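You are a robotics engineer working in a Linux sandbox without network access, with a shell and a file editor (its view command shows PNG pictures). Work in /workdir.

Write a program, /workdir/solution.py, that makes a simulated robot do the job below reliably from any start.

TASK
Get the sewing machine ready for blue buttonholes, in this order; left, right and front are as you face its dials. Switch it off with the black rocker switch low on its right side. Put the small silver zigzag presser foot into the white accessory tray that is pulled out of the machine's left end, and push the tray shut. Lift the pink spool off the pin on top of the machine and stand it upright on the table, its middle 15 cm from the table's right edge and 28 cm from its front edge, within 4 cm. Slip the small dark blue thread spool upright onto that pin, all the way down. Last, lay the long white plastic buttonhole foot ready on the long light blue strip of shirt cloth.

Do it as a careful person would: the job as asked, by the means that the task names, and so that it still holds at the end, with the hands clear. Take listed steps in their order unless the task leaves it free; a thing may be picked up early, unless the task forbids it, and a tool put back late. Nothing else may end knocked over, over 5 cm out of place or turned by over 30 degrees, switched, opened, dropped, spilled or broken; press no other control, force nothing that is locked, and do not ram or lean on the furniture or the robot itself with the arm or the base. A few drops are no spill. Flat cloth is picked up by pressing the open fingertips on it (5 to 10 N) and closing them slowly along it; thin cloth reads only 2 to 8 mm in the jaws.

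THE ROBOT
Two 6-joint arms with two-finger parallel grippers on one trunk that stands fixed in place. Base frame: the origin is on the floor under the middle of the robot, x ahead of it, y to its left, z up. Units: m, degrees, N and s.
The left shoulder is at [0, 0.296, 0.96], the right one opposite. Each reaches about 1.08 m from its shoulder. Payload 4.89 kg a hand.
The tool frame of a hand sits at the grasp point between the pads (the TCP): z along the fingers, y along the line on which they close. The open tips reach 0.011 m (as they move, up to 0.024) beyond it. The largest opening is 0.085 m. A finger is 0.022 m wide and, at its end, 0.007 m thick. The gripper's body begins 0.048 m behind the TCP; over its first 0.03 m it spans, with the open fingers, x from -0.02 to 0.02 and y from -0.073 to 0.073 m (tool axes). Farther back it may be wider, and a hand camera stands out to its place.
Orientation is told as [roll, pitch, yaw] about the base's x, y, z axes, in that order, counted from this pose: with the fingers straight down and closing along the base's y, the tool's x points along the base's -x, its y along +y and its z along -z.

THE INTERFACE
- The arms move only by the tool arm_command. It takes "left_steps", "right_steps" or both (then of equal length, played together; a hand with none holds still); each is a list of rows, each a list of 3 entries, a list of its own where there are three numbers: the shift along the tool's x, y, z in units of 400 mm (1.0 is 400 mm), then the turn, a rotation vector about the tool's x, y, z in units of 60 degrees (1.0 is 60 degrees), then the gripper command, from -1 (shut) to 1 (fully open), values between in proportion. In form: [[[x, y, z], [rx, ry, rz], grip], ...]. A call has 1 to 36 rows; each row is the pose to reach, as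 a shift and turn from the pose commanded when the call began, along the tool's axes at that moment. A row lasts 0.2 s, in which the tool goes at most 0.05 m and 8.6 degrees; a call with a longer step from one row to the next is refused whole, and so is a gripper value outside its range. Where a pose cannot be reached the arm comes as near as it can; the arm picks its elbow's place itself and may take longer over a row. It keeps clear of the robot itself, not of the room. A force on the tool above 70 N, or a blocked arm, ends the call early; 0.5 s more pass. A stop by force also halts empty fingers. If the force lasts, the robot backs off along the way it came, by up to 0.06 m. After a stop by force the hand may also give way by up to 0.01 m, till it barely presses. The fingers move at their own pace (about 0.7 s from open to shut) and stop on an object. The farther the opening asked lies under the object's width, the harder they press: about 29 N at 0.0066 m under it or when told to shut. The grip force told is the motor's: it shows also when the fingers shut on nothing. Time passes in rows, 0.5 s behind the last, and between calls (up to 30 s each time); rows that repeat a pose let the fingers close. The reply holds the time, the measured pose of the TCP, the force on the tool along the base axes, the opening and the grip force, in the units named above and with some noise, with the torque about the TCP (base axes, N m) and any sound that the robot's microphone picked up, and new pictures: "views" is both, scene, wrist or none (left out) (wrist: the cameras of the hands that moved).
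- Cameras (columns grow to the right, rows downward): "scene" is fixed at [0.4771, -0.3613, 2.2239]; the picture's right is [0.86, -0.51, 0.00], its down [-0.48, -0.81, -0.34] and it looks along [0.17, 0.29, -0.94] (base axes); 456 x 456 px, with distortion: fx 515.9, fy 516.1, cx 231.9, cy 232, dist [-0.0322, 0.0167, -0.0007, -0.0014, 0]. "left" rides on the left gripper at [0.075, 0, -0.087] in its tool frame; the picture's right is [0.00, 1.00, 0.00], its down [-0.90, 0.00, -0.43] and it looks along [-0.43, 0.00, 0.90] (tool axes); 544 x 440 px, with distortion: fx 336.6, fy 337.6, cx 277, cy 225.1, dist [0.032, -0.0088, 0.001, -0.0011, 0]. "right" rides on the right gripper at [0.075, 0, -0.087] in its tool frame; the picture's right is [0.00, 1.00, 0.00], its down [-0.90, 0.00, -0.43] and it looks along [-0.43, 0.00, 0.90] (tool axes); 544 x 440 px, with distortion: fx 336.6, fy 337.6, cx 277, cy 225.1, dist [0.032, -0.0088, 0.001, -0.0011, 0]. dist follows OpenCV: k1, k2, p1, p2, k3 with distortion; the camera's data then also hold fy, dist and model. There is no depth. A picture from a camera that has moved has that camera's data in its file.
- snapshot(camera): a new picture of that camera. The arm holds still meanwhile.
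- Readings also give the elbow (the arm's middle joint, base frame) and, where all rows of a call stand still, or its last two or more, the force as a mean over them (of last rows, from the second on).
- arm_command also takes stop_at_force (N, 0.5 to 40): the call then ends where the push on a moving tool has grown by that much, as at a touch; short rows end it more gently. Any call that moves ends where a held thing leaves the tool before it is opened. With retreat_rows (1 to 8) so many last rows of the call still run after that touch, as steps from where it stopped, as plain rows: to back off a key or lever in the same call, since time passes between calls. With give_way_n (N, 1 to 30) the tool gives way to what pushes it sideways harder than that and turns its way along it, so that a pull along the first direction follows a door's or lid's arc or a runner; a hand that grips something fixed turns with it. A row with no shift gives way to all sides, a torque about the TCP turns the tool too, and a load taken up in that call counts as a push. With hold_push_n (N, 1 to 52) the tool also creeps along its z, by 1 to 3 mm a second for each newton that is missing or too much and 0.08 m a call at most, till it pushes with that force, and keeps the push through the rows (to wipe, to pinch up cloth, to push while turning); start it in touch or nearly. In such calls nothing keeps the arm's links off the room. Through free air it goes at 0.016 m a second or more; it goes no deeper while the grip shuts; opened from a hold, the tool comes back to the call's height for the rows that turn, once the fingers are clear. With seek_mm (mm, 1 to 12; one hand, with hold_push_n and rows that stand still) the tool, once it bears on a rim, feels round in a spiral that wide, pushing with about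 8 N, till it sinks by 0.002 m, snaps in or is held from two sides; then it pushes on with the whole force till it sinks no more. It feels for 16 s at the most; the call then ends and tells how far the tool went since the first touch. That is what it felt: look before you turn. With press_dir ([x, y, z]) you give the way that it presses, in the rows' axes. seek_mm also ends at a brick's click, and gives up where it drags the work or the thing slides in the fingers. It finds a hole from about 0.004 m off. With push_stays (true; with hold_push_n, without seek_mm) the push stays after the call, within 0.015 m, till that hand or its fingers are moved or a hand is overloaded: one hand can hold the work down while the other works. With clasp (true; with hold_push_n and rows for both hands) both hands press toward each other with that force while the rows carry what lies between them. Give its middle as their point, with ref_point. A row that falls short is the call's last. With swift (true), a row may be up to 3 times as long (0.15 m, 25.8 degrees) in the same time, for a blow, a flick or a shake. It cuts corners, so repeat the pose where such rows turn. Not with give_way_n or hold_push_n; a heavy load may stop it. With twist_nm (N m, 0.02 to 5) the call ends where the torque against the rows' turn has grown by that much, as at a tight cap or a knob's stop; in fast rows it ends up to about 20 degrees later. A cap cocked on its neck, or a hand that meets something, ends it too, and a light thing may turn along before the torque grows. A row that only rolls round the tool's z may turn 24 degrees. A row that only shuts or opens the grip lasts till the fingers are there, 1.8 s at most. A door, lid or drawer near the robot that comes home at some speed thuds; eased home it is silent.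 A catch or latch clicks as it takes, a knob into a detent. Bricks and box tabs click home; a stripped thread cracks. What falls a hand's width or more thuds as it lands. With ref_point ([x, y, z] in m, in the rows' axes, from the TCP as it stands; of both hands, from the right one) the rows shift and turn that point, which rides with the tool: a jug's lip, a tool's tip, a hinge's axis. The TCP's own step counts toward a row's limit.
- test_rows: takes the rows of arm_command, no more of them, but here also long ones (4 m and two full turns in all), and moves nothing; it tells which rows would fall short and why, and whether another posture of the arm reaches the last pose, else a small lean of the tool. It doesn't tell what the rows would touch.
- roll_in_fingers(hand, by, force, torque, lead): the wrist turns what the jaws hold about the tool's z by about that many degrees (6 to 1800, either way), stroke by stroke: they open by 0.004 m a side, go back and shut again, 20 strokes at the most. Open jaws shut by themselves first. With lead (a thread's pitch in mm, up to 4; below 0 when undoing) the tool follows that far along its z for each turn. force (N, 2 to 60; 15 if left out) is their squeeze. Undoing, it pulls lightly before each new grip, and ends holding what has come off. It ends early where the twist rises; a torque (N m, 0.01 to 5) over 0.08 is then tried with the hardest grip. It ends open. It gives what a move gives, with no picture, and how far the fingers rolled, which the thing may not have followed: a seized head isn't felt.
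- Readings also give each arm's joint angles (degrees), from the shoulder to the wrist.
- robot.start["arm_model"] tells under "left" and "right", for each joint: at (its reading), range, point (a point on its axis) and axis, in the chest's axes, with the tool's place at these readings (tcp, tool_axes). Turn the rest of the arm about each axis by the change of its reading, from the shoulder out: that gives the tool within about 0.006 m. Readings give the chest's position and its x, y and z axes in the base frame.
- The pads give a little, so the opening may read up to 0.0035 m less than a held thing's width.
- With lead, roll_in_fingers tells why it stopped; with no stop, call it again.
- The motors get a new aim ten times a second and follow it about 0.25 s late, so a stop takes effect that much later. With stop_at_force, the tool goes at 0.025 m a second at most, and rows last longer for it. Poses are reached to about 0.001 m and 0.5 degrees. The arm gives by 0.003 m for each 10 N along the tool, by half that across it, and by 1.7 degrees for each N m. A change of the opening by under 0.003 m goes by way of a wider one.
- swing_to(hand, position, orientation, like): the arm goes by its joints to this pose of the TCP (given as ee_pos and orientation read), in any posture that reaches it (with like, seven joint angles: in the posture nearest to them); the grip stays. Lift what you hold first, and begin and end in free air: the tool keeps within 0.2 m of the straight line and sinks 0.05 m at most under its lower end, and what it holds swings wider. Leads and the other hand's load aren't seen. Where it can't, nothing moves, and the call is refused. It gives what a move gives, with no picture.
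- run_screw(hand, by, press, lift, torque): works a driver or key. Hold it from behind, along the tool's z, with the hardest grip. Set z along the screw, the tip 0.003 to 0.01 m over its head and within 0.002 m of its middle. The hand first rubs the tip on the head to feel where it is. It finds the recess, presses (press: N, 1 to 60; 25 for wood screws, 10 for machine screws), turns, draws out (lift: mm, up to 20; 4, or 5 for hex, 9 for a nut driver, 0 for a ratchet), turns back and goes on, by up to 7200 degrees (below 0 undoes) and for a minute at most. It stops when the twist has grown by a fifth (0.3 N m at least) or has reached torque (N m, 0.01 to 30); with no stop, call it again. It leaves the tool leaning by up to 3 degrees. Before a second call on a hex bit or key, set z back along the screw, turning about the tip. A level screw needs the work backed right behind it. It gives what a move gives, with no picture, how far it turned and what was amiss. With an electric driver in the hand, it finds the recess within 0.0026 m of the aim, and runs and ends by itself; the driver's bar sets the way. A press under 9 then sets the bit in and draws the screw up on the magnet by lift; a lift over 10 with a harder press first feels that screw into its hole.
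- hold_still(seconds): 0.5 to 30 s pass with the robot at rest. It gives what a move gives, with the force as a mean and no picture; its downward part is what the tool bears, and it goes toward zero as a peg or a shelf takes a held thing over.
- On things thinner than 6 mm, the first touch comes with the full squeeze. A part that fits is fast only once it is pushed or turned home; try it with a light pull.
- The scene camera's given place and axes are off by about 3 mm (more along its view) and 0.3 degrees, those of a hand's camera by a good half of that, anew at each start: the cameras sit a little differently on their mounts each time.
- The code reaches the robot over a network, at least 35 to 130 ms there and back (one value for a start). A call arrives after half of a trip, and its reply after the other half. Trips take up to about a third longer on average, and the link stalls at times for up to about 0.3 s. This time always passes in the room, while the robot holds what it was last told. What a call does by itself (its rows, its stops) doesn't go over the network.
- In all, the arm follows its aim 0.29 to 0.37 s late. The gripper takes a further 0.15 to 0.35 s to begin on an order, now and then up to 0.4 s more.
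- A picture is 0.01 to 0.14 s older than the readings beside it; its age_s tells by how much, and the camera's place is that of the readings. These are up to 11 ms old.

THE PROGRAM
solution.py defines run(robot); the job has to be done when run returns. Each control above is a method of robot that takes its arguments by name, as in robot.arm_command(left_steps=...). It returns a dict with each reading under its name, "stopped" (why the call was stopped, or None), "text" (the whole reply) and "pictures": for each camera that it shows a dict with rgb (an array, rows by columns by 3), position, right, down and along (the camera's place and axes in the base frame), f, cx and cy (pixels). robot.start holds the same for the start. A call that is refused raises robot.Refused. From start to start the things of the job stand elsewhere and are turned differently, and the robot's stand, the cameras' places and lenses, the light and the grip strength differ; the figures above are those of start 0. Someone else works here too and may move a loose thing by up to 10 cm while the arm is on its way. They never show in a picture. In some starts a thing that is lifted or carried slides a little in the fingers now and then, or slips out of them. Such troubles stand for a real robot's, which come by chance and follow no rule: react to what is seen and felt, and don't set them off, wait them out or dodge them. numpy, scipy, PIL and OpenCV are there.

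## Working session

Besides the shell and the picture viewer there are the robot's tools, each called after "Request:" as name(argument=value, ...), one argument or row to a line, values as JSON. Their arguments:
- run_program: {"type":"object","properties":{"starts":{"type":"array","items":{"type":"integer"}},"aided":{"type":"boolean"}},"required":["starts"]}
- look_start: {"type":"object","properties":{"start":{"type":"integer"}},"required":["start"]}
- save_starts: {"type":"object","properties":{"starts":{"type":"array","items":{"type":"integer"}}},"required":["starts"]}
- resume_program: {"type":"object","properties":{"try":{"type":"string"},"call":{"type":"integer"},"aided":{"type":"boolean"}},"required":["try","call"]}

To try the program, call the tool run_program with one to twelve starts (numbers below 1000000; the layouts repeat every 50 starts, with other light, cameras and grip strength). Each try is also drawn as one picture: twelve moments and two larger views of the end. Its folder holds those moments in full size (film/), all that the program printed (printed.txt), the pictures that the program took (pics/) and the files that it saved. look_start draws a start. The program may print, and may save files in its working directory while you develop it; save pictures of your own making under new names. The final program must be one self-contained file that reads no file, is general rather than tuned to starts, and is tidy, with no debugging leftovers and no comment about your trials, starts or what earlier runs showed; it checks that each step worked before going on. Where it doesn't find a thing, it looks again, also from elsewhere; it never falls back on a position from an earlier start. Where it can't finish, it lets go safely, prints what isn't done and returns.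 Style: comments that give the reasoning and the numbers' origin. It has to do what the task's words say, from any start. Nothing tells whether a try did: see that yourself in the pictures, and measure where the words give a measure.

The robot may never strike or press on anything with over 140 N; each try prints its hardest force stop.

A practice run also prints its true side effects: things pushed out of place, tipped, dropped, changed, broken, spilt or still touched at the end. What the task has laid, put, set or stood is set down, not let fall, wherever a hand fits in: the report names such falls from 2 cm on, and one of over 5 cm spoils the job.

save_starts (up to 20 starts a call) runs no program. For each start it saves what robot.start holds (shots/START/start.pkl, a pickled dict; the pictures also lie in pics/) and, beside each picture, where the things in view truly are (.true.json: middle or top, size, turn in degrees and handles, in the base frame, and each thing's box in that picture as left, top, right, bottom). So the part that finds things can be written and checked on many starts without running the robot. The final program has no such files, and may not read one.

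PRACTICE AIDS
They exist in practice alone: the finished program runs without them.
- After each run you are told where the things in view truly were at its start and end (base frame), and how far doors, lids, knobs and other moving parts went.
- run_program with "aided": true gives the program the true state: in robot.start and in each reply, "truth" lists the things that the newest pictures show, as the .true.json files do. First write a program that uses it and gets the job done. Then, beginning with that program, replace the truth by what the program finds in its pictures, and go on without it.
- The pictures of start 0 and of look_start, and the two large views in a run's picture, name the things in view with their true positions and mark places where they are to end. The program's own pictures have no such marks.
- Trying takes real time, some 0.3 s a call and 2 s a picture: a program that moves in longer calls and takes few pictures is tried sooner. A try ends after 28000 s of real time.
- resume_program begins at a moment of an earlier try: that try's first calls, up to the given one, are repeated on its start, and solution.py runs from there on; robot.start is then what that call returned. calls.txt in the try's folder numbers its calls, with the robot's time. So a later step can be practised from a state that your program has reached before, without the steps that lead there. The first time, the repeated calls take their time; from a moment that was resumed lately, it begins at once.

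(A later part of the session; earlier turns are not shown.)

```bash
cd /workdir && ls -la && wc -l src/*.py && cat src/00_head.py src/10_picture.py
```

```text
total 284
drwxr-xr-x  8 agent agent  4096 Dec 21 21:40 .
drwxr-xr-x 22 root  root   4096 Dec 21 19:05 ..
-rw-r--r--  1 agent agent  9646 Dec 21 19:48 aided.py
-rw-r--r--  1 agent agent 22270 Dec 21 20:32 calib.pkl
-rw-r--r--  1 agent agent  2558 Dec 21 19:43 calib_test.py
-rw-r--r--  1 agent agent  1028 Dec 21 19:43 dev.py
-rw-r--r--  1 agent agent  1105 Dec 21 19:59 e1.py
-rw-r--r--  1 agent agent  1234 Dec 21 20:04 e2.py
-rw-r--r--  1 agent agent  1791 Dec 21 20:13 e3.py
-rw-r--r--  1 agent agent    16 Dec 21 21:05 e4.py
-rw-r--r--  1 agent agent  1597 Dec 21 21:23 e5.py
-rw-r--r--  1 agent agent  1666 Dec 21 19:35 geo.py
-rw-r--r--  1 agent agent  1474 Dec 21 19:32 kin.py
-rw-r--r--  1 agent agent  1331 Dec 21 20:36 learn.py
-rw-r--r--  1 agent agent   341 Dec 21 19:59 mk.sh
-rw-r--r--  1 agent agent   660 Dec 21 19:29 mont.py
drwxr-xr-x  2 agent agent  4096 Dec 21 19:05 pics
-rw-r--r--  1 agent agent  1877 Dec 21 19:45 reach.py
-rw-r--r--  1 agent agent   743 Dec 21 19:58 runlog.py
drwxr-xr-x 13 agent agent  4096 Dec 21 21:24 runs
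-rw-r--r--  1 agent agent  1172 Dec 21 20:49 sets.py
-rw-r--r--  1 agent agent   278 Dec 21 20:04 setup.py
-rw-r--r--  1 agent agent   227 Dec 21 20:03 short.sh
drwxr-xr-x 62 agent agent  4096 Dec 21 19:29 shots
-rw-r--r--  1 agent agent 91547 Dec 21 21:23 solution.py
-rw-r--r--  1 agent agent  4852 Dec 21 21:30 spy.py
drwxr-xr-x  2 agent agent  4096 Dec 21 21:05 src
drwxr-xr-x  3 agent agent  4096 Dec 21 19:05 start0
-rw-r--r--  1 agent agent  1295 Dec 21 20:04 t1.py
-rw-r--r--  1 agent agent  1469 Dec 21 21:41 t10.py
-rw-r--r--  1 agent agent  1477 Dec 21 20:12 t2.py
-rw-r--r--  1 agent agent  1095 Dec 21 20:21 t3.py
-rw-r--r--  1 agent agent   850 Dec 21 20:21 t4.py
-rw-r--r--  1 agent agent  1003 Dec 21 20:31 t5.py
-rw-r--r--  1 agent agent   960 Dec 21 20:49 t6.py
-rw-r--r--  1 agent agent  1278 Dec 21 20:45 t7.py
-rw-r--r--  1 agent agent   665 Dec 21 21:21 t8.py
-rw-r--r--  1 agent agent  1830 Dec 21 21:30 t9.py
-rw-r--r--  1 agent agent  1103 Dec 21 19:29 tab.py
-rw-r--r--  1 agent agent   519 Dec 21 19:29 truth.py
drwxr-xr-x  2 agent agent  4096 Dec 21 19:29 v
  114 src/00_head.py
  154 src/10_picture.py
  120 src/20_arm.py
   81 src/25_room.py
  274 src/30_hand.py
  133 src/40_machine.py
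   72 src/42_parts.py
   84 src/44_spools.py
  124 src/45_things.py
  556 src/50_job.py
 1712 total
"""Get the sewing machine ready for blue buttonholes.

Lengths are in metres and angles in degrees. Sizes of the machine and of its parts were measured
on them; where anything stands is found anew in the pictures.
"""
import itertools
import math
from collections import namedtuple

import cv2
import numpy as np
from scipy.ndimage import gaussian_filter1d, map_coordinates
from scipy.optimize import least_squares
from scipy.spatial.transform import Rotation


class Trouble(Exception):
    """A step cannot be carried out or did not work."""


class Unreachable(Trouble):
    """No free way leads there; nothing has moved."""


# ---------------------------------------------------------------------------------------------
# Geometry
# ---------------------------------------------------------------------------------------------

UP = np.array([0.0, 0.0, 1.0])
FINGERS_DOWN = np.diag([-1.0, 1.0, -1.0])   # the tool's axes at orientation [0, 0, 0]


def vec(*values):
    return np.array(values, float)


def unit(v):
    return v / np.linalg.norm(v, axis=-1, keepdims=True)


def heading(azimuth):
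    """The level unit vector at this angle from the base's x."""
    return vec(math.cos(math.radians(azimuth)), math.sin(math.radians(azimuth)), 0)


def azimuth_of(v):
    return math.degrees(math.atan2(v[1], v[0]))


def turn(axis, angle):
    """The rotation matrix about the axis 'x', 'y' or 'z'."""
    c, s = math.cos(math.radians(angle)), math.sin(math.radians(angle))
    return np.array({"x": [[1, 0, 0], [0, c, -s], [0, s, c]],
                     "y": [[c, 0, s], [0, 1, 0], [-s, 0, c]],
                     "z": [[c, -s, 0], [s, c, 0], [0, 0, 1]]}[axis], float)


def spin(rotation_vector):
    return Rotation.from_rotvec(rotation_vector, degrees=True).as_matrix()


def rotation_vector(matrix):
    return Rotation.from_matrix(matrix).as_rotvec(degrees=True)


def tool_axes(tilt, azimuth, roll=0):
    """Fingers lifted by `tilt` from straight down toward `azimuth`. They close along a level
    line, with the camera below them at roll 0 and above them at roll 180."""
    return turn("z", azimuth) @ turn("y", -tilt) @ FINGERS_DOWN @ turn("z", roll)


class Pose(namedtuple("Pose", "p R")):
    """A frame: its origin, and its axes as the columns of R."""

    def __call__(self, local):
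        return np.asarray(local, float) @ self.R.T + self.p

    def local(self, points):
        return (np.asarray(points, float) - self.p) @ self.R

    def shifted(self, shift):
        return Pose(self.p + shift, self.R)

    def raised(self, height):
        return self.shifted(height * UP)

    def backed(self, distance):
        return self.shifted(-distance * self.R[:, 2])

    def __matmul__(self, inner):
        return Pose(self(inner.p), self.R @ inner.R)

    def inverse(self):
        return Pose(-self.p @ self.R, self.R.T)

    @property
    def yaw(self):
        return azimuth_of(self.R[:, 0])


def level_pose(x, y, z, yaw):
    return Pose(vec(x, y, z), turn("z", yaw))


def grid(xs, ys, z=0.0):
    """Points at one height, indexed by x and y."""
    return np.stack(np.broadcast_arrays(np.asarray(xs, float)[:, None], np.asarray(ys, float), z), axis=-1)


def putting(tool_point, place, axes):
    """The tool pose with these axes that brings a point riding with the tool to `place`."""
    return Pose(place - axes @ tool_point, axes)


# ---------------------------------------------------------------------------------------------
# Pictures, and fitting the outline of a known thing to them
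# ---------------------------------------------------------------------------------------------

class Picture:
    """A picture with its camera's pose (x right, y down, z along the view)."""

    def __init__(self, data, mount_error=None):
        self.rgb = np.asarray(data["rgb"], np.float32)
        axes = np.column_stack([data["right"], data["down"], data["along"]])
        self.camera = Pose(np.array(data["position"], float), Rotation.from_matrix(axes).as_matrix())
        self.mount_error = mount_error or Pose(np.zeros(3), np.eye(3))
        self.camera = self.camera @ self.mount_error
        self.focal = vec(data["f"], data.get("fy", data["f"]))
        self.centre = vec(data["cx"], data["cy"])
        self.distortion = np.array(data.get("dist", np.zeros(5)), float)
        self.size = vec(*self.rgb.shape[1::-1])
        self.grey = self.rgb.mean(axis=2)
        self.shade = np.sqrt(self.grey)   # the grain is about even in this, and dark edges count more
        self.free = np.ones(self.grey.shape, np.uint8)   # 0 where the own hand is in the way

    def pixels(self, points, camera=None):
        """Where points of the base frame show."""
        seen = (camera or self.camera).local(points)
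        depth = np.maximum(seen[..., 2], 1e-3)
        # The distortion's polynomial folds back far outside the picture, hence the clipping.
        x, y = np.clip(seen[..., 0] / depth, -1.5, 1.5), np.clip(seen[..., 1] / depth, -1.5, 1.5)
        k1, k2, p1, p2, k3 = self.distortion
        r2 = x * x + y * y
        radial = 1 + r2 * (k1 + r2 * (k2 + r2 * k3))
        bent = np.stack([x * radial + 2 * p1 * x * y + p2 * (r2 + 2 * x * x),
                         y * radial + 2 * p2 * x * y + p1 * (r2 + 2 * y * y)], axis=-1)
        return bent * self.focal + self.centre

    def rays(self, pixels):
        pixels = np.asarray(pixels, float)
        flat = cv2.undistortPoints(((pixels - self.centre) / self.focal).reshape(-1, 1, 2),
                                   np.eye(3), self.distortion).reshape(pixels.shape)
        return np.concatenate([flat, np.ones_like(flat[..., :1])], axis=-1) @ self.camera.R.T

    def on_plane(self, pixels, point, normal=UP):
        """Where the pixels' rays meet the plane through `point`."""
        rays = self.rays(pixels)
        return self.camera.p + rays * ((point - self.camera.p) @ normal / (rays @ normal))[..., None]

    def hide(self, points, camera=None):
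        """Mark the hull of these points as not showing what lies behind them."""
        cv2.fillConvexPoly(self.free, cv2.convexHull(np.int32(self.pixels(points, camera)).reshape(-1, 2)), 0)

    def shows(self, points, camera=None):
        return nearest(self.free, self.pixels(points, camera)) > 0

    def ratio(self, a, b):
        """The logarithm of the ratio of two colour channels (0 red, 1 green, 2 blue). It does not
        change with the brightness, and a colour cast only shifts it."""
        smooth = cv2.GaussianBlur(self.rgb, (0, 0), 0.8) + 6   # the 6 quiets the grain in black
        return np.log(smooth[..., a] / smooth[..., b])

    def purple(self):
        """The panel reads about 0.5 in red and 0.1 in blue over green; wood is as red but lacks the
        blue, and the machine's white stays under 0.2 in both."""
        red, blue = self.ratio(0, 1), self.ratio(2, 1)
        return (red + blue > 0.3) & (red > 0.15) & (blue > -0.12)


def nearest(channel, pixels):
    """The channel's values at these pixels; 0 outside the picture."""
    column, row = np.rint(pixels[..., 0]).astype(int), np.rint(pixels[..., 1]).astype(int)
    inside = (column >= 0) & (column < channel.shape[1]) & (row >= 0) & (row < channel.shape[0])
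    return channel[row * inside, column * inside] * inside


def sample(channel, pixels):
    return map_coordinates(channel, [pixels[..., 1], pixels[..., 0]], order=1, mode="nearest")


def disc(radius):
    return cv2.getStructuringElement(cv2.MORPH_ELLIPSE, (2 * radius + 1,) * 2)


def edge(a, b, bright, count):
    """Samples of the straight edge from a to b. Each is three points: one on the edge, one just
    farther along it and one just beside it, in the direction `bright`."""
    a, b = np.array(a, float), np.array(b, float)
    at = a + np.linspace(0, 1, count)[:, None] * (b - a)
    return np.stack([at, at + 1e-4 * unit(b - a), at + 1e-4 * unit(np.array(bright, float))], axis=1)


def rim(radius, z, angles, bright_inside=True):
    """Samples of a level circle round the z axis, in the form that `edge` gives."""
    angles = np.radians(angles)
    out = np.stack([np.cos(angles), np.sin(angles), np.zeros_like(angles)], axis=1)
    at = radius * out + z * UP
    return np.stack([at, at + 1e-4 * np.cross(UP, out), at + (-1e-4 if bright_inside else 1e-4) * out], axis=1)


def directions(samples):
    """The places of projected edge samples, and unit vectors along them and to their bright side."""
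    at = samples[:, 0]
    along = unit(samples[:, 1] - at + 1e-12)
    normal = along[:, ::-1] * [1, -1]
    return at, along, normal * np.sign(np.sum(normal * (samples[:, 2] - at), axis=1))[:, None]


def step_across(channel, samples, width):
    """How much brighter it is `width` pixels to the bright side of each sample than to the other."""
    at, _, normal = directions(samples)
    return sample(channel, at + width * normal) - sample(channel, at - width * normal)


def find_edges(channel, samples, reach, contrast):
    """Search `reach` pixels to both sides of each projected sample for the steepest rise toward
    its bright side. Gives the places, the normals and which samples showed a rise of `contrast`."""
    at, along, normal = directions(samples)
    offsets = np.arange(-reach - 2, reach + 2.1, 0.5)
    line = at[:, None] + offsets[:, None] * normal[:, None]
    profile = np.mean([sample(channel, line + k * along[:, None]) for k in (-1, 0, 1)], axis=0)
    # With this smoothing a sharp step of height h gives a slope of about h / 4 a sample.
    rise = 4 * gaussian_filter1d(profile, 1.3, axis=1, order=1)[:, 3:-3]
    rows, peak = np.arange(len(at)), np.argmax(rise[:, 1:-1], axis=1) + 1
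    before, top, after = rise[rows, peak - 1], rise[rows, peak], rise[rows, peak + 1]
    shift = 0.5 * (before - after) / np.minimum(before - 2 * top + after, -1e-9)
    place = at + (offsets[peak + 3] + 0.5 * np.clip(shift, -1, 1))[:, None] * normal
    inside = np.all((place >= 2) & (place <= vec(*channel.shape[::-1]) - 3), axis=1)
    return place, normal, inside & (top >= np.maximum(before, after)) & (top > contrast)


Fit = namedtuple("Fit", "values support")


def fit_outline(views, start, spread, reaches, tolerance=1.0):
    """Move an outline till it lies on the pictures' edges.

    views:   (channel, contrast, function from the parameters to projected edge samples)
    spread:  how far each parameter is expected to be off; it holds those that the edges don't fix
    reaches: search widths in pixels, coarse to fine
    Gives the parameters and the share of the samples that end within `tolerance` of an edge."""
    start, spread = np.array(start, float), np.array(spread, float)
    steps = np.zeros(len(start))
    for reach in reaches:
        found = [find_edges(channel, outline(start + steps * spread), reach, contrast)
                 for channel, contrast, outline in views]

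        def misses(trial):
            return np.concatenate([np.sum((outline(start + trial * spread)[:, 0] - place) * normal, axis=1)[seen]
                                   for (_, _, outline), (place, normal, seen) in zip(views, found)])

        # Cauchy's loss lets edges of other things, which some samples catch, count for little.
        steps = least_squares(lambda trial: np.r_[misses(trial), 0.3 * trial], steps,
                              loss="cauchy", f_scale=max(0.4, reach / 5), max_nfev=30).x
    total = sum(len(seen) for _, _, seen in found)
    return Fit(start + steps * spread, np.sum(np.abs(misses(steps)) < tolerance) / total)
```

```bash
cd /workdir && cat src/20_arm.py src/25_room.py
```

```text
# ---------------------------------------------------------------------------------------------
# The arms: reach, and clearance from the room
# ---------------------------------------------------------------------------------------------

WIDEST = 0.085
FINGER_HALF_WIDTH = 0.011
FINGER_THICKNESS = 0.0075
MIRROR = np.diag([1.0, -1.0, 1.0])


def tip_length(opening):
    """How far the fingertips reach beyond the TCP. They swing on links of 57.5 mm, which gives
    the 11 mm (open) and 24 mm (shut) of the robot's data."""
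    return math.sqrt(0.0575 ** 2 - (opening / 2 - 0.0057) ** 2) - 0.033


def gripper_balls(opening):
    """Balls (x, y, z, radius; tool frame) that cover the hand: first the pads, then the rest."""
    tip, half = tip_length(opening), opening / 2
    pads = [(x, side * (half + 0.004), tip - back, 0.004)
            for side in (-1, 1) for x in (-0.007, 0.007) for back in (0.004, 0.016, 0.03)]
    rest = [(0, 0, -0.11, 0.04), (-0.04, 0, -0.115, 0.022), (0.08, 0, -0.095, 0.026), (0.055, 0, -0.12, 0.015)]
    for side in (-1, 1):
        rest += [(0, side * 0.058, -0.072, 0.016), (0, side * 0.018, -0.085, 0.028)]
        for x in (-1, 1):
            rest += [(x * 0.013, side * (half + 0.0075), tip - 0.0445, 0.0065),
                     (x * 0.013, side * (half / 2 + 0.01), tip / 2 - 0.06, 0.0065),
                     (x * 0.008, side * (half + 0.0255), tip - 0.051, 0.0065)]
    return np.array(pads), np.array(rest)


class Arm:
    """Closed-form kinematics of one arm, with the elbow up and the wrist as at the start.

    The lengths come from robot.start["arm_model"]. The left arm is the right one's mirror image."""

    def __init__(self, start, side):
        model = start["arm_model"][side]
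        joints = [0, 1, 3, 4, 5, 6]   # the third of the seven readings is not a joint
        self.mirror = MIRROR if side == "left" else np.eye(3)
        points = (np.array(model["point"])[joints] + start["chest position"]) @ self.mirror
        tcp = (np.array(model["tcp"]) + start["chest position"]) @ self.mirror
        across = heading(model["at"][0] + 90)
        self.shoulder = points[0]
        self.limits = np.array(model["range"], float)[joints]
        self.limits[4, 1] = 125   # bent farther, the wrist swings the open fingers close under the forearm

        def in_plane(v):
            return np.linalg.norm(v - (v @ across) * across)

        self.upper, self.fore = in_plane(points[2] - points[1]), in_plane(points[3] - points[2])
        self.offset = (points[4] - points[0]) @ across
        tool_z = np.array(model["tool_axes"][2]) @ self.mirror
        self.hand = (tcp - points[4]) @ tool_z
        self.link = np.linalg.norm(tcp - self.hand * tool_z - points[4])

    def joints(self, pose, spare=0.006):
        """The joint angles for a pose, or None. `spare` of the stretch is kept, as the model is
        good to 6 mm only."""
        axes = self.mirror @ pose.R @ self.mirror
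        tool_x, tool_z = axes[:, 0], axes[:, 2]
        wrist = pose.p @ self.mirror - self.hand * tool_z - self.shoulder
        far = math.hypot(wrist[0], wrist[1])
        if far < self.offset + 0.1:
            return None
        pan = azimuth_of(wrist) - math.degrees(math.asin(self.offset / far))
        out, across = heading(pan), heading(pan + 90)
        z_out, z_across, z_up = tool_z @ out, tool_z @ across, tool_z[2]
        level = math.hypot(z_out, z_up)
        if level < 0.26:   # within 15 degrees of the wrist's dead point
            return None
        link_out, link_up = -z_up / level, z_out / level
        a, b = wrist @ out - self.link * link_out, wrist[2] - self.link * link_up
        stretch = math.hypot(a, b)
        if not 0.2 < stretch < self.upper + self.fore - spare:
            return None
        elbow = math.acos((stretch ** 2 - self.upper ** 2 - self.fore ** 2) / (2 * self.upper * self.fore))
        lift = math.atan2(a, b) - math.atan2(self.fore * math.sin(elbow), self.upper + self.fore * math.cos(elbow))
        back = -(link_out * out + link_up * UP)
        roll = math.atan2(-(back @ axes[:, 1]), back @ tool_x)
        angles = np.degrees([math.radians(pan), lift, elbow, lift + elbow + math.atan2(link_up, link_out),
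                             math.acos(z_across), roll])
        within = (angles > self.limits[:, 0] + 2) & (angles < self.limits[:, 1] - 2)
        return angles if within.all() else None

    def chain(self, angles):
        """The tool's pose and balls (x, y, z, radius) along the links, for these joint angles."""
        pan, lift, elbow, pitch, bend, roll = angles
        out, across = heading(pan), heading(pan + 90)

        def leaning(angle):
            return math.sin(math.radians(angle)) * out + math.cos(math.radians(angle)) * UP

        at_elbow = self.shoulder + self.upper * leaning(lift)
        at_pitch = at_elbow + self.fore * leaning(lift + elbow)
        link = leaning(lift + elbow - pitch + 90)
        at_bend = at_pitch + self.offset * across
        at_roll = at_bend + self.link * link
        tool_z = math.cos(math.radians(bend)) * across + math.sin(math.radians(bend)) * leaning(lift + elbow - pitch + 180)
        tool_x = -math.cos(math.radians(roll)) * link - math.sin(math.radians(roll)) * np.cross(tool_z, link)
        axes = np.column_stack([tool_x, np.cross(tool_z, tool_x), tool_z])
        inner = self.offset * across
        tubes = [(self.shoulder + inner, at_elbow + inner, 0.065, 5), (at_elbow, at_pitch, 0.05, 6),
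                 (at_pitch - 0.02 * across, at_bend, 0.045, 4), (at_bend - 0.02 * link, at_roll, 0.045, 4),
                 (at_roll - 0.02 * tool_z, at_roll + 0.1 * tool_z, 0.042, 4)]
        balls = np.vstack([np.c_[np.linspace(a, b, n) @ self.mirror, np.full(n, r)] for a, b, r, n in tubes])
        return Pose((at_roll + self.hand * tool_z) @ self.mirror, self.mirror @ axes @ self.mirror), balls


def box_gaps(balls, boxes, frame):
    """The gap of each ball to each box (rows of x, y and z limits in `frame`)."""
    centres = frame.local(balls[:, :3])[:, None]
    outside = np.maximum(boxes[:, 0::2] - centres, centres - boxes[:, 1::2])
    return np.linalg.norm(np.maximum(outside, 0), axis=2) + np.minimum(outside.max(axis=2), 0) - balls[:, 3:]


def ball_gaps(balls, others):
    return np.linalg.norm(balls[:, None, :3] - others[:, :3], axis=2) - balls[:, 3:] - others[:, 3]


# ---------------------------------------------------------------------------------------------
# The workplace
# ---------------------------------------------------------------------------------------------
# The machine's frame has its origin on the floor under the spool pin, x toward the machine's back
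# and y to its left. The table's frame lies on the floor under its front right corner, with the
# same directions. So z is the height above the floor in both.

TABLE_Z = 0.76
PIN_SEAT_Z, PIN_TIP_Z, PIN_RADIUS = 1.054, 1.114, 0.0025
SWITCH_OFF = vec(-0.046, -0.0765, 0.8115)   # the middle of the rocker's lower half, marked O
TRAY_TRAVEL = 0.1
TRAY_TOP_Z, BIN_FLOOR_Z = 0.845, 0.782
TRAY_SHUT_Y = 0.285                         # the tray's end face
BIN_X, BIN_Y = (-0.062, -0.02), (0.241, 0.335)   # pulled out

SPOOL_RADIUS, SPOOL_HEIGHT = 0.015, 0.054
FLANGE, HOLE_RADIUS = 0.002, 0.0039

MACHINE_BOXES = np.array([
    [-0.085, 0.03, -0.072, 0.222, 0.915, 1.052],        # head
    [-0.085, 0.03, -0.072, 0.205, TABLE_Z, 0.915],      # pillar, needle and presser bar
    [-0.105, -0.08, -0.055, 0.16, 0.855, 1.035],        # dials
    [-0.089, -0.08, 0.16, 0.215, 0.93, 0.99],           # keys
    [-0.097, 0.03, -0.072, 0.222, TABLE_Z, 0.845],      # bed
    [-0.097, 0.025, 0.2, 0.29, TABLE_Z, 0.78],          # base plate
    [-0.063, 0.023, 0.2, 0.236, TABLE_Z, TRAY_TOP_Z],   # free arm
    [-0.065, 0.02, -0.1, -0.07, 0.955, 1.04],           # hand wheel
    [-0.052, -0.036, -0.04, -0.015, 1.05, 1.075],       # bobbin winder
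    [-0.012, 0.06, -0.16, -0.07, 0.4, 0.826],           # leads
    [0.28, 1.0, -2.0, 2.0, 0.0, 3.0],                   # back wall
    [-2.0, 1.0, -2.0, -0.78, 0.0, 3.0],                 # side wall
    [0.03, 0.3, 0.29, 1.5, 1.3, 1.4],                   # shelf
    [0.15, 0.3, 0.42, 0.62, 0.9, 1.3],                  # lamp
    [0.11, 0.3, 0.24, 1.5, TABLE_Z, 0.9],               # thread rack and jars
    [-0.25, 0.3, 0.58, 1.5, TABLE_Z, 0.8],              # other sewing things
])
TRAY_BOXES = np.array([                                 # pulled out
    [-0.092, -0.0625, 0.221, 0.385, TABLE_Z, TRAY_TOP_Z],   # front cover
    [-0.092, 0.018, 0.335, 0.389, TABLE_Z, TRAY_TOP_Z],     # end cap with its grip
    [-0.02, -0.016, 0.236, 0.34, TABLE_Z, 0.806],           # the bin's back wall
])
PIN_BOX = np.array([[-0.015, 0.015, -0.015, 0.015, PIN_SEAT_Z, PIN_TIP_Z]])
TABLE_BOX = np.array([[-0.56, 0.28, -0.08, 1.6, 0.65, TABLE_Z]])
ROBOT_BOXES = np.array([[-0.15, 0.17, -0.56, 0.56, 0.0, 0.8], [-0.15, 0.02, -0.05, 0.05, 0.8, 2.0]])   # plate, mast
BASE = level_pose(0, 0, 0, 0)


class Room:
    """What the arms have to keep clear of."""

    def __init__(self):
        self.machine = None   # the frames, once they are found
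        self.table = None
        self.tray_out = TRAY_TRAVEL
        self.things = {}      # balls (x, y, z, radius) round the loose things, by name

    def boxes(self, ignore=()):
        tray = TRAY_BOXES + (self.tray_out - TRAY_TRAVEL) * vec(0, 0, 1, 1, 0, 0)
        return np.vstack([MACHINE_BOXES] + [box for name, box in (("tray", tray), ("pin", PIN_BOX)) if name not in ignore])

    def gap(self, pads, rest, ignore=()):
        """The least gap between the balls and the room. The pads may come down to the table."""
        if self.machine is None:
            return 1.0
        balls = np.vstack([pads, rest])
        gaps = [box_gaps(balls, self.boxes(ignore), self.machine).min(), box_gaps(rest, TABLE_BOX, self.machine).min(initial=1)]
        gaps += [ball_gaps(balls, thing).min() for name, thing in self.things.items() if name not in ignore]
        return min(gaps)

    def in_sight(self, eye, points):
        """Which of the points the machine does not hide from `eye`."""
        eye = self.machine.local(eye)
        rays = self.machine.local(points) - eye
        rays[rays == 0] = 1e-9
        clear = np.ones(points.shape[:-1], bool)
        for box in self.boxes():
            low, high = (box[0::2] - eye) / rays, (box[1::2] - eye) / rays
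            clear &= np.minimum(low, high).max(axis=-1).clip(min=0) > np.maximum(low, high).min(axis=-1).clip(max=1)
        return clear
```

```bash
cd /workdir && cat src/30_hand.py
```

```text
# ---------------------------------------------------------------------------------------------
# Moving a hand
# ---------------------------------------------------------------------------------------------

MAX_ROWS = 36
ROW_SHIFT, ROW_TURN = 0.04, 7.0   # a little under the 0.05 m and 8.6 degrees that a row may have
FEEL_SHIFT = 0.0015               # a stop acts 0.3 s late: rows this short overshoot by about 2 mm
TRAVEL_GAP = 0.025
NO_LOAD = np.zeros((0, 4))
CRUISE_Z = TABLE_Z + SPOOL_HEIGHT + 0.006   # nothing loose on the table is taller

# The hand camera in the tool's frame, as the robot's data give it.
CAMERA_MOUNT = Pose(vec(0.075, 0, -0.0875), turn("y", -25.55) @ turn("z", 90))


def between(a, b, share):
    return Pose(a.p + share * (b.p - a.p), spin(share * rotation_vector(b.R @ a.R.T)) @ a.R)


def eased(length):
    """Shares of a way that is `length` full rows long, with a gentle start and end."""
    count = math.ceil(length) + (2 if length > 1.5 else 1)
    speed = np.minimum(np.minimum(np.arange(count) + 0.7, np.arange(count)[::-1] + 0.7), 2.0)
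    return np.cumsum(speed) / speed.sum()


def hide_fingers(picture, opening):
    """Each finger shows as its pad and, below that in the picture, its links."""
    tip, half = tip_length(opening), opening / 2
    pad = [(x, half + y, tip + z) for x in (-0.012, 0.012)
           for y, z in ((-0.0005, 0.0005), (0.007, 0.0005), (-0.0005, -0.039), (0.012, -0.025), (0.018, -0.039))]
    links = [(x, half + y, tip + z) for x in (-0.015, 0.02)
             for y, z in ((0.001, -0.039), (0.031, -0.044), (0.05, -0.075), (0, -0.075))]
    for part, side in itertools.product((pad, links), (np.eye(3), MIRROR)):
        picture.hide(part @ side, CAMERA_MOUNT @ picture.mount_error)


class Hand:
    def __init__(self, robot, side, room):
        self.robot, self.side, self.room = robot, side, room
        self.arm = Arm(robot.start, side)
        self.other = None
        self.grip = 1.0
        self.load = NO_LOAD            # balls round what it holds, in the tool's frame
        self.clicked = False           # whether a click was heard in the last move
        self.mount_error = None
        self.open_view = self.developed(robot.start, WIDEST)   # tells what the open fingers hide
        self.read(robot.start)
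        self.aim = self.pose           # the pose last commanded, from which the next rows count

    def read(self, reply):
        turned = Rotation.from_euler("xyz", reply[self.side + "_orientation"], degrees=True)
        self.pose = Pose(np.array(reply[self.side + "_ee_pos"], float), turned.as_matrix() @ FINGERS_DOWN)
        self.angles = np.delete(np.array(reply[self.side + "_joint angles"], float), 2)
        self.opening = reply[self.side + "_opening"]
        self.force = np.array(reply[self.side + "_contact_force"], float)

    @property
    def holding(self):
        return len(self.load) > 0

    # ----- what is free -----

    def balls(self, angles, opening):
        """The balls of the pads (with the load), of the rest of the hand and of the links."""
        pose, links = self.arm.chain(angles)
        pads, rest = gripper_balls(opening)
        pads = np.vstack([pads, self.load])
        return np.c_[pose(pads[:, :3]), pads[:, 3]], np.c_[pose(rest[:, :3]), rest[:, 3]], links

    def gap_at(self, angles, opening=None, ignore=(), cruising=False):
        pads, rest, links = self.balls(angles, self.opening if opening is None else opening)
        balls = np.vstack([pads, rest, links])
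        # The upper arm (the links' first five balls) is always near the robot's own plate.
        gaps = [self.room.gap(pads, np.vstack([rest, links]), ignore),
                box_gaps(np.vstack([pads, rest, links[5:]]), ROBOT_BOXES, BASE).min(),
                ball_gaps(np.vstack([pads, rest]), links[:10]).min()]
        if "other arm" not in ignore:
            gaps.append(ball_gaps(balls, np.vstack(self.other.balls(self.other.angles, WIDEST))).min() - 0.02)
        if cruising:
            gaps.append(np.min(balls[:, 2] - balls[:, 3]) - CRUISE_Z + TRAVEL_GAP)
        return min(gaps)

    def gap(self, poses, opening=None, ignore=()):
        """The least gap over these poses; -1 if one is out of reach."""
        joints = [self.arm.joints(pose) for pose in poses]
        if any(j is None for j in joints) or np.abs(np.diff(joints, axis=0)).max(initial=0) > 90:
            return -1.0
        return min(self.gap_at(j, opening, ignore) for j in joints)

    def effort(self, pose):
        """How far the joints have to turn to get there."""
        return np.abs((self.arm.joints(pose) - self.angles) * [2, 2, 1.5, 1, 1, 0.5]).sum()

    # ----- moves -----

    def rows(self, poses):
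        return {self.side + "_steps": [[(self.aim.local(pose.p) / 0.4).tolist(),
                                        (rotation_vector(self.aim.R.T @ pose.R) / 60).tolist(), self.grip] for pose in poses]}

    def play(self, poses, **options):
        """Go through the poses, one a row. Gives why the robot stopped early, or None."""
        self.clicked = False
        for first in range(0, len(poses), MAX_ROWS):
            part = poses[first:first + MAX_ROWS]
            reply = self.robot.arm_command(**self.rows(part), **options)
            self.read(reply)
            short = np.linalg.norm(self.pose.p - part[-1].p) > 0.012
            stopped = reply["stopped"] or ("short of its aim" if short else None)
            # The tool rests up to 2 mm off its aim, differently each time. So the aim is reckoned on
            # and only drawn a little toward the reading, unless a stop has changed it.
            self.aim = between(part[-1], self.pose, 1 if stopped else 0.25)
            self.clicked |= "heard: click" in reply["text"]
            if self.holding and (self.opening < 0.002 or "left the tool" in (stopped or "")):
                self.load = NO_LOAD
                raise Trouble("it slipped out of the fingers")
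            if stopped:
                return stopped
        return None

    def free_move(self, poses):
        stopped = self.play(poses)
        if stopped or np.linalg.norm(self.force) > 20:
            raise Trouble(f"the {self.side} arm met something ({stopped or 'it feels a push'})")

    def line(self, target):
        """Go straight to a pose through free air."""
        length = max(np.linalg.norm(target.p - self.aim.p) / ROW_SHIFT,
                     np.linalg.norm(rotation_vector(target.R @ self.aim.R.T)) / ROW_TURN)
        self.free_move([between(self.aim, target, share) for share in eased(length)])

    def settle(self, target, within):
        """Go to a pose and take out what is left of the error. The next move keeps the correction."""
        self.line(target)
        for _ in range(4):
            self.aim = between(self.aim, self.pose, 0.7)
            if np.linalg.norm(target.p - self.pose.p) < within:
                break
            self.line(target)

    def feel(self, target, force, row_shift=FEEL_SHIFT):
        """Go slowly toward a pose. Tells whether a touch of this force ended the move."""
        count = max(2, math.ceil(np.linalg.norm(target.p - self.aim.p) / row_shift))
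        stopped = self.play([between(self.aim, target, (k + 1) / count) for k in range(count)], stop_at_force=force)
        if stopped and "as much as was asked" not in stopped:
            raise Trouble(f"the {self.side} arm met something ({stopped})")
        return stopped is not None

    def open_to(self, opening):
        grip = float(np.clip(2 * opening / WIDEST - 1, -1, 1))
        if grip != self.grip:
            self.grip = grip
            if self.play([self.aim]):   # a stop halts the fingers on their way
                self.play([self.aim])

    def let_go(self, opening):
        self.load = NO_LOAD
        self.open_to(opening)

    def route(self, goal):
        """Joint angles from here to `goal` between which straight joint moves are free."""
        here = self.arm.joints(self.aim, spare=0)
        here = self.angles if here is None else here
        there = self.arm.joints(goal)
        if there is None:
            raise Unreachable(f"the {self.side} arm cannot reach there")
        ends = [self.gap_at(j, cruising=True) for j in (here, there)]

        def free(a, b):
            for j in np.linspace(a, b, math.ceil(np.abs(b - a).max() / 2.5) + 2):
                # Close to a tight end the way can only be as wide as it is there.
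                need = min([TRAVEL_GAP] + [gap - 0.003 + 0.0005 * np.abs(j - end).max()
                                           for gap, end in zip(ends, (here, there))])
                if self.gap_at(j, cruising=True) < need:
                    return False
            return True

        def lifted(pose, other):
            """Stations over a pose: straight up, drawn toward the robot, or level with the other end."""
            home = unit((self.arm.shoulder @ self.arm.mirror - pose.p) * [1, 1, 0])
            shifts = [up * UP + back * home for back in (0, 0.1, 0.2) for up in (0, 0.05, 0.12, 0.22) if up or back]
            shifts += [(other.p[2] - pose.p[2] + up) * UP for up in (0, 0.05) if other.p[2] > pose.p[2]]
            return [j for j in (self.arm.joints(pose.shifted(s)) for s in shifts) if j is not None]

        outs = [here] + [j for j in lifted(self.pose, goal) if free(here, j)]
        ins = [there] + [j for j in lifted(goal, self.pose) if free(j, there)]
        ways = sorted((np.array([here, a, b, there]) for a in outs for b in ins),
                      key=lambda way: np.linalg.norm(np.diff(way, axis=0), axis=1).sum())
        for way in ways:
            if free(way[1], way[2]):
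                return way
        raise Unreachable(f"no free way for the {self.side} arm")

    def travel(self, goal):
        """Go to a pose by a free way. It is laid out in joint angles, so that no joint meets its limit."""
        way = self.route(goal)
        fine = np.vstack([np.linspace(a, b, math.ceil(np.abs(b - a).max()) + 1, endpoint=False)
                          for a, b in zip(way, way[1:])] + [way[-1]])
        poses = [self.arm.chain(j)[0] for j in fine]
        rows = np.cumsum([0] + [max(np.linalg.norm(b.p - a.p) / ROW_SHIFT, np.abs(step).max() / 9,
                                    np.linalg.norm(rotation_vector(b.R @ a.R.T)) / ROW_TURN, 1e-9)
                                for a, b, step in zip(poses, poses[1:], np.diff(fine, axis=0))])
        at = eased(rows[-1]) * rows[-1]
        poses = [self.arm.chain(j)[0] for j in np.column_stack([np.interp(at, rows, c) for c in fine.T])]
        if "fall short" in self.robot.test_rows(**self.rows(poses[::math.ceil(len(poses) / MAX_ROWS)]))["text"]:
            raise Unreachable(f"the {self.side} arm cannot follow the way")
        self.free_move(poses)

    def carry_low(self, goals):
        """Go to one of the goals, and give it. If there is a free way close over the table, straight
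        or with one bend, take that: what slips from so low comes to no harm."""
        bends = [np.zeros(3)] + [r * heading(a) for r in (0.05, 0.1) for a in range(0, 360, 45)]
        need = min(0.012, self.gap([self.aim]) - 0.002)
        for bend, goal, early in itertools.product(bends, goals, (0.5, 0.0, 1.0)):
            turned = (self.arm.joints(goal) - self.angles) @ vec(1, 0, 0, 0, 0, -1) * np.linalg.det(self.arm.mirror)
            middle = Pose((self.aim.p + goal.p) / 2 + bend, turn("z", early * turned) @ self.aim.R)
            way = [between(a, b, share) for a, b in ((self.aim, middle), (middle, goal)) for share in np.linspace(0, 1, 15)]
            if all(self.gap(pair) > need for pair in zip(way, way[1:])):
                self.line(middle)
                self.line(goal)
                return goal
        self.line(self.aim.raised(CRUISE_Z - TABLE_Z))
        self.travel(goals[0].raised(CRUISE_Z - TABLE_Z))
        self.line(goals[0])
        return goals[0]

    def park(self):
        """Wait high up, in front of the own shoulder and turned a little outward."""
        for pan in (-20, -8, 5):
            angles = vec(pan, -20, 95, 75, 90, pan)
            if self.gap_at(angles, ignore=("other arm",)) > 0.05:
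                break
        if np.abs(angles - self.angles).max() > 3:
            self.travel(self.arm.chain(angles)[0])

    # ----- the camera -----

    def developed(self, reply, opening):
        picture = Picture(reply["pictures"][self.side], self.mount_error)
        hide_fingers(picture, opening)
        return picture

    def picture(self):
        """A new picture. The first that shows the open fingers clearly also tells how the camera sits."""
        reply = self.robot.snapshot(camera=self.side)
        if self.mount_error is None and self.opening > WIDEST - 0.002:
            self.mount_error = find_mount_error(Picture(reply["pictures"][self.side]))
        return self.developed(reply, self.opening)

    def viewpoint(self, points, distance, toward):
        """A free pose that shows the points, above the fingers in the picture if it can be, from
        about the direction `toward`."""
        options = []
        for tilt, azimuth, roll, off in itertools.product(range(-20, 81, 10), range(-90, 91, 15), (0, 180), (14, 22)):
            axes = tool_axes(tilt, azimuth, roll)
            sight = turn("y", -off)[:, 2]
            error = math.degrees(math.acos(np.clip(-axes @ sight @ toward, -1, 1)))
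            pose = putting(CAMERA_MOUNT.p + distance * sight, points.mean(axis=0), axes)
            if error < 30 and self.arm.joints(pose, spare=0.015) is not None:
                camera = pose @ CAMERA_MOUNT
                shown = self.open_view.shows(points, camera) & self.room.in_sight(camera.p, points)
                # A degree off the direction weighs as much as 15 degrees of joint travel or 1 % hidden.
                options.append((15 * error + self.effort(pose) - 1500 * shown.mean(), len(options), pose))
        for _, _, pose in sorted(options):
            if self.gap_at(self.arm.joints(pose), WIDEST, cruising=True) > TRAVEL_GAP:
                return pose
        raise Unreachable(f"the {self.side} hand finds no place to look from")

    def look(self, points, distance, toward=UP):
        self.open_to(WIDEST)
        self.travel(self.viewpoint(np.reshape(points, (-1, 3)), distance, toward))
        return self.picture()
```

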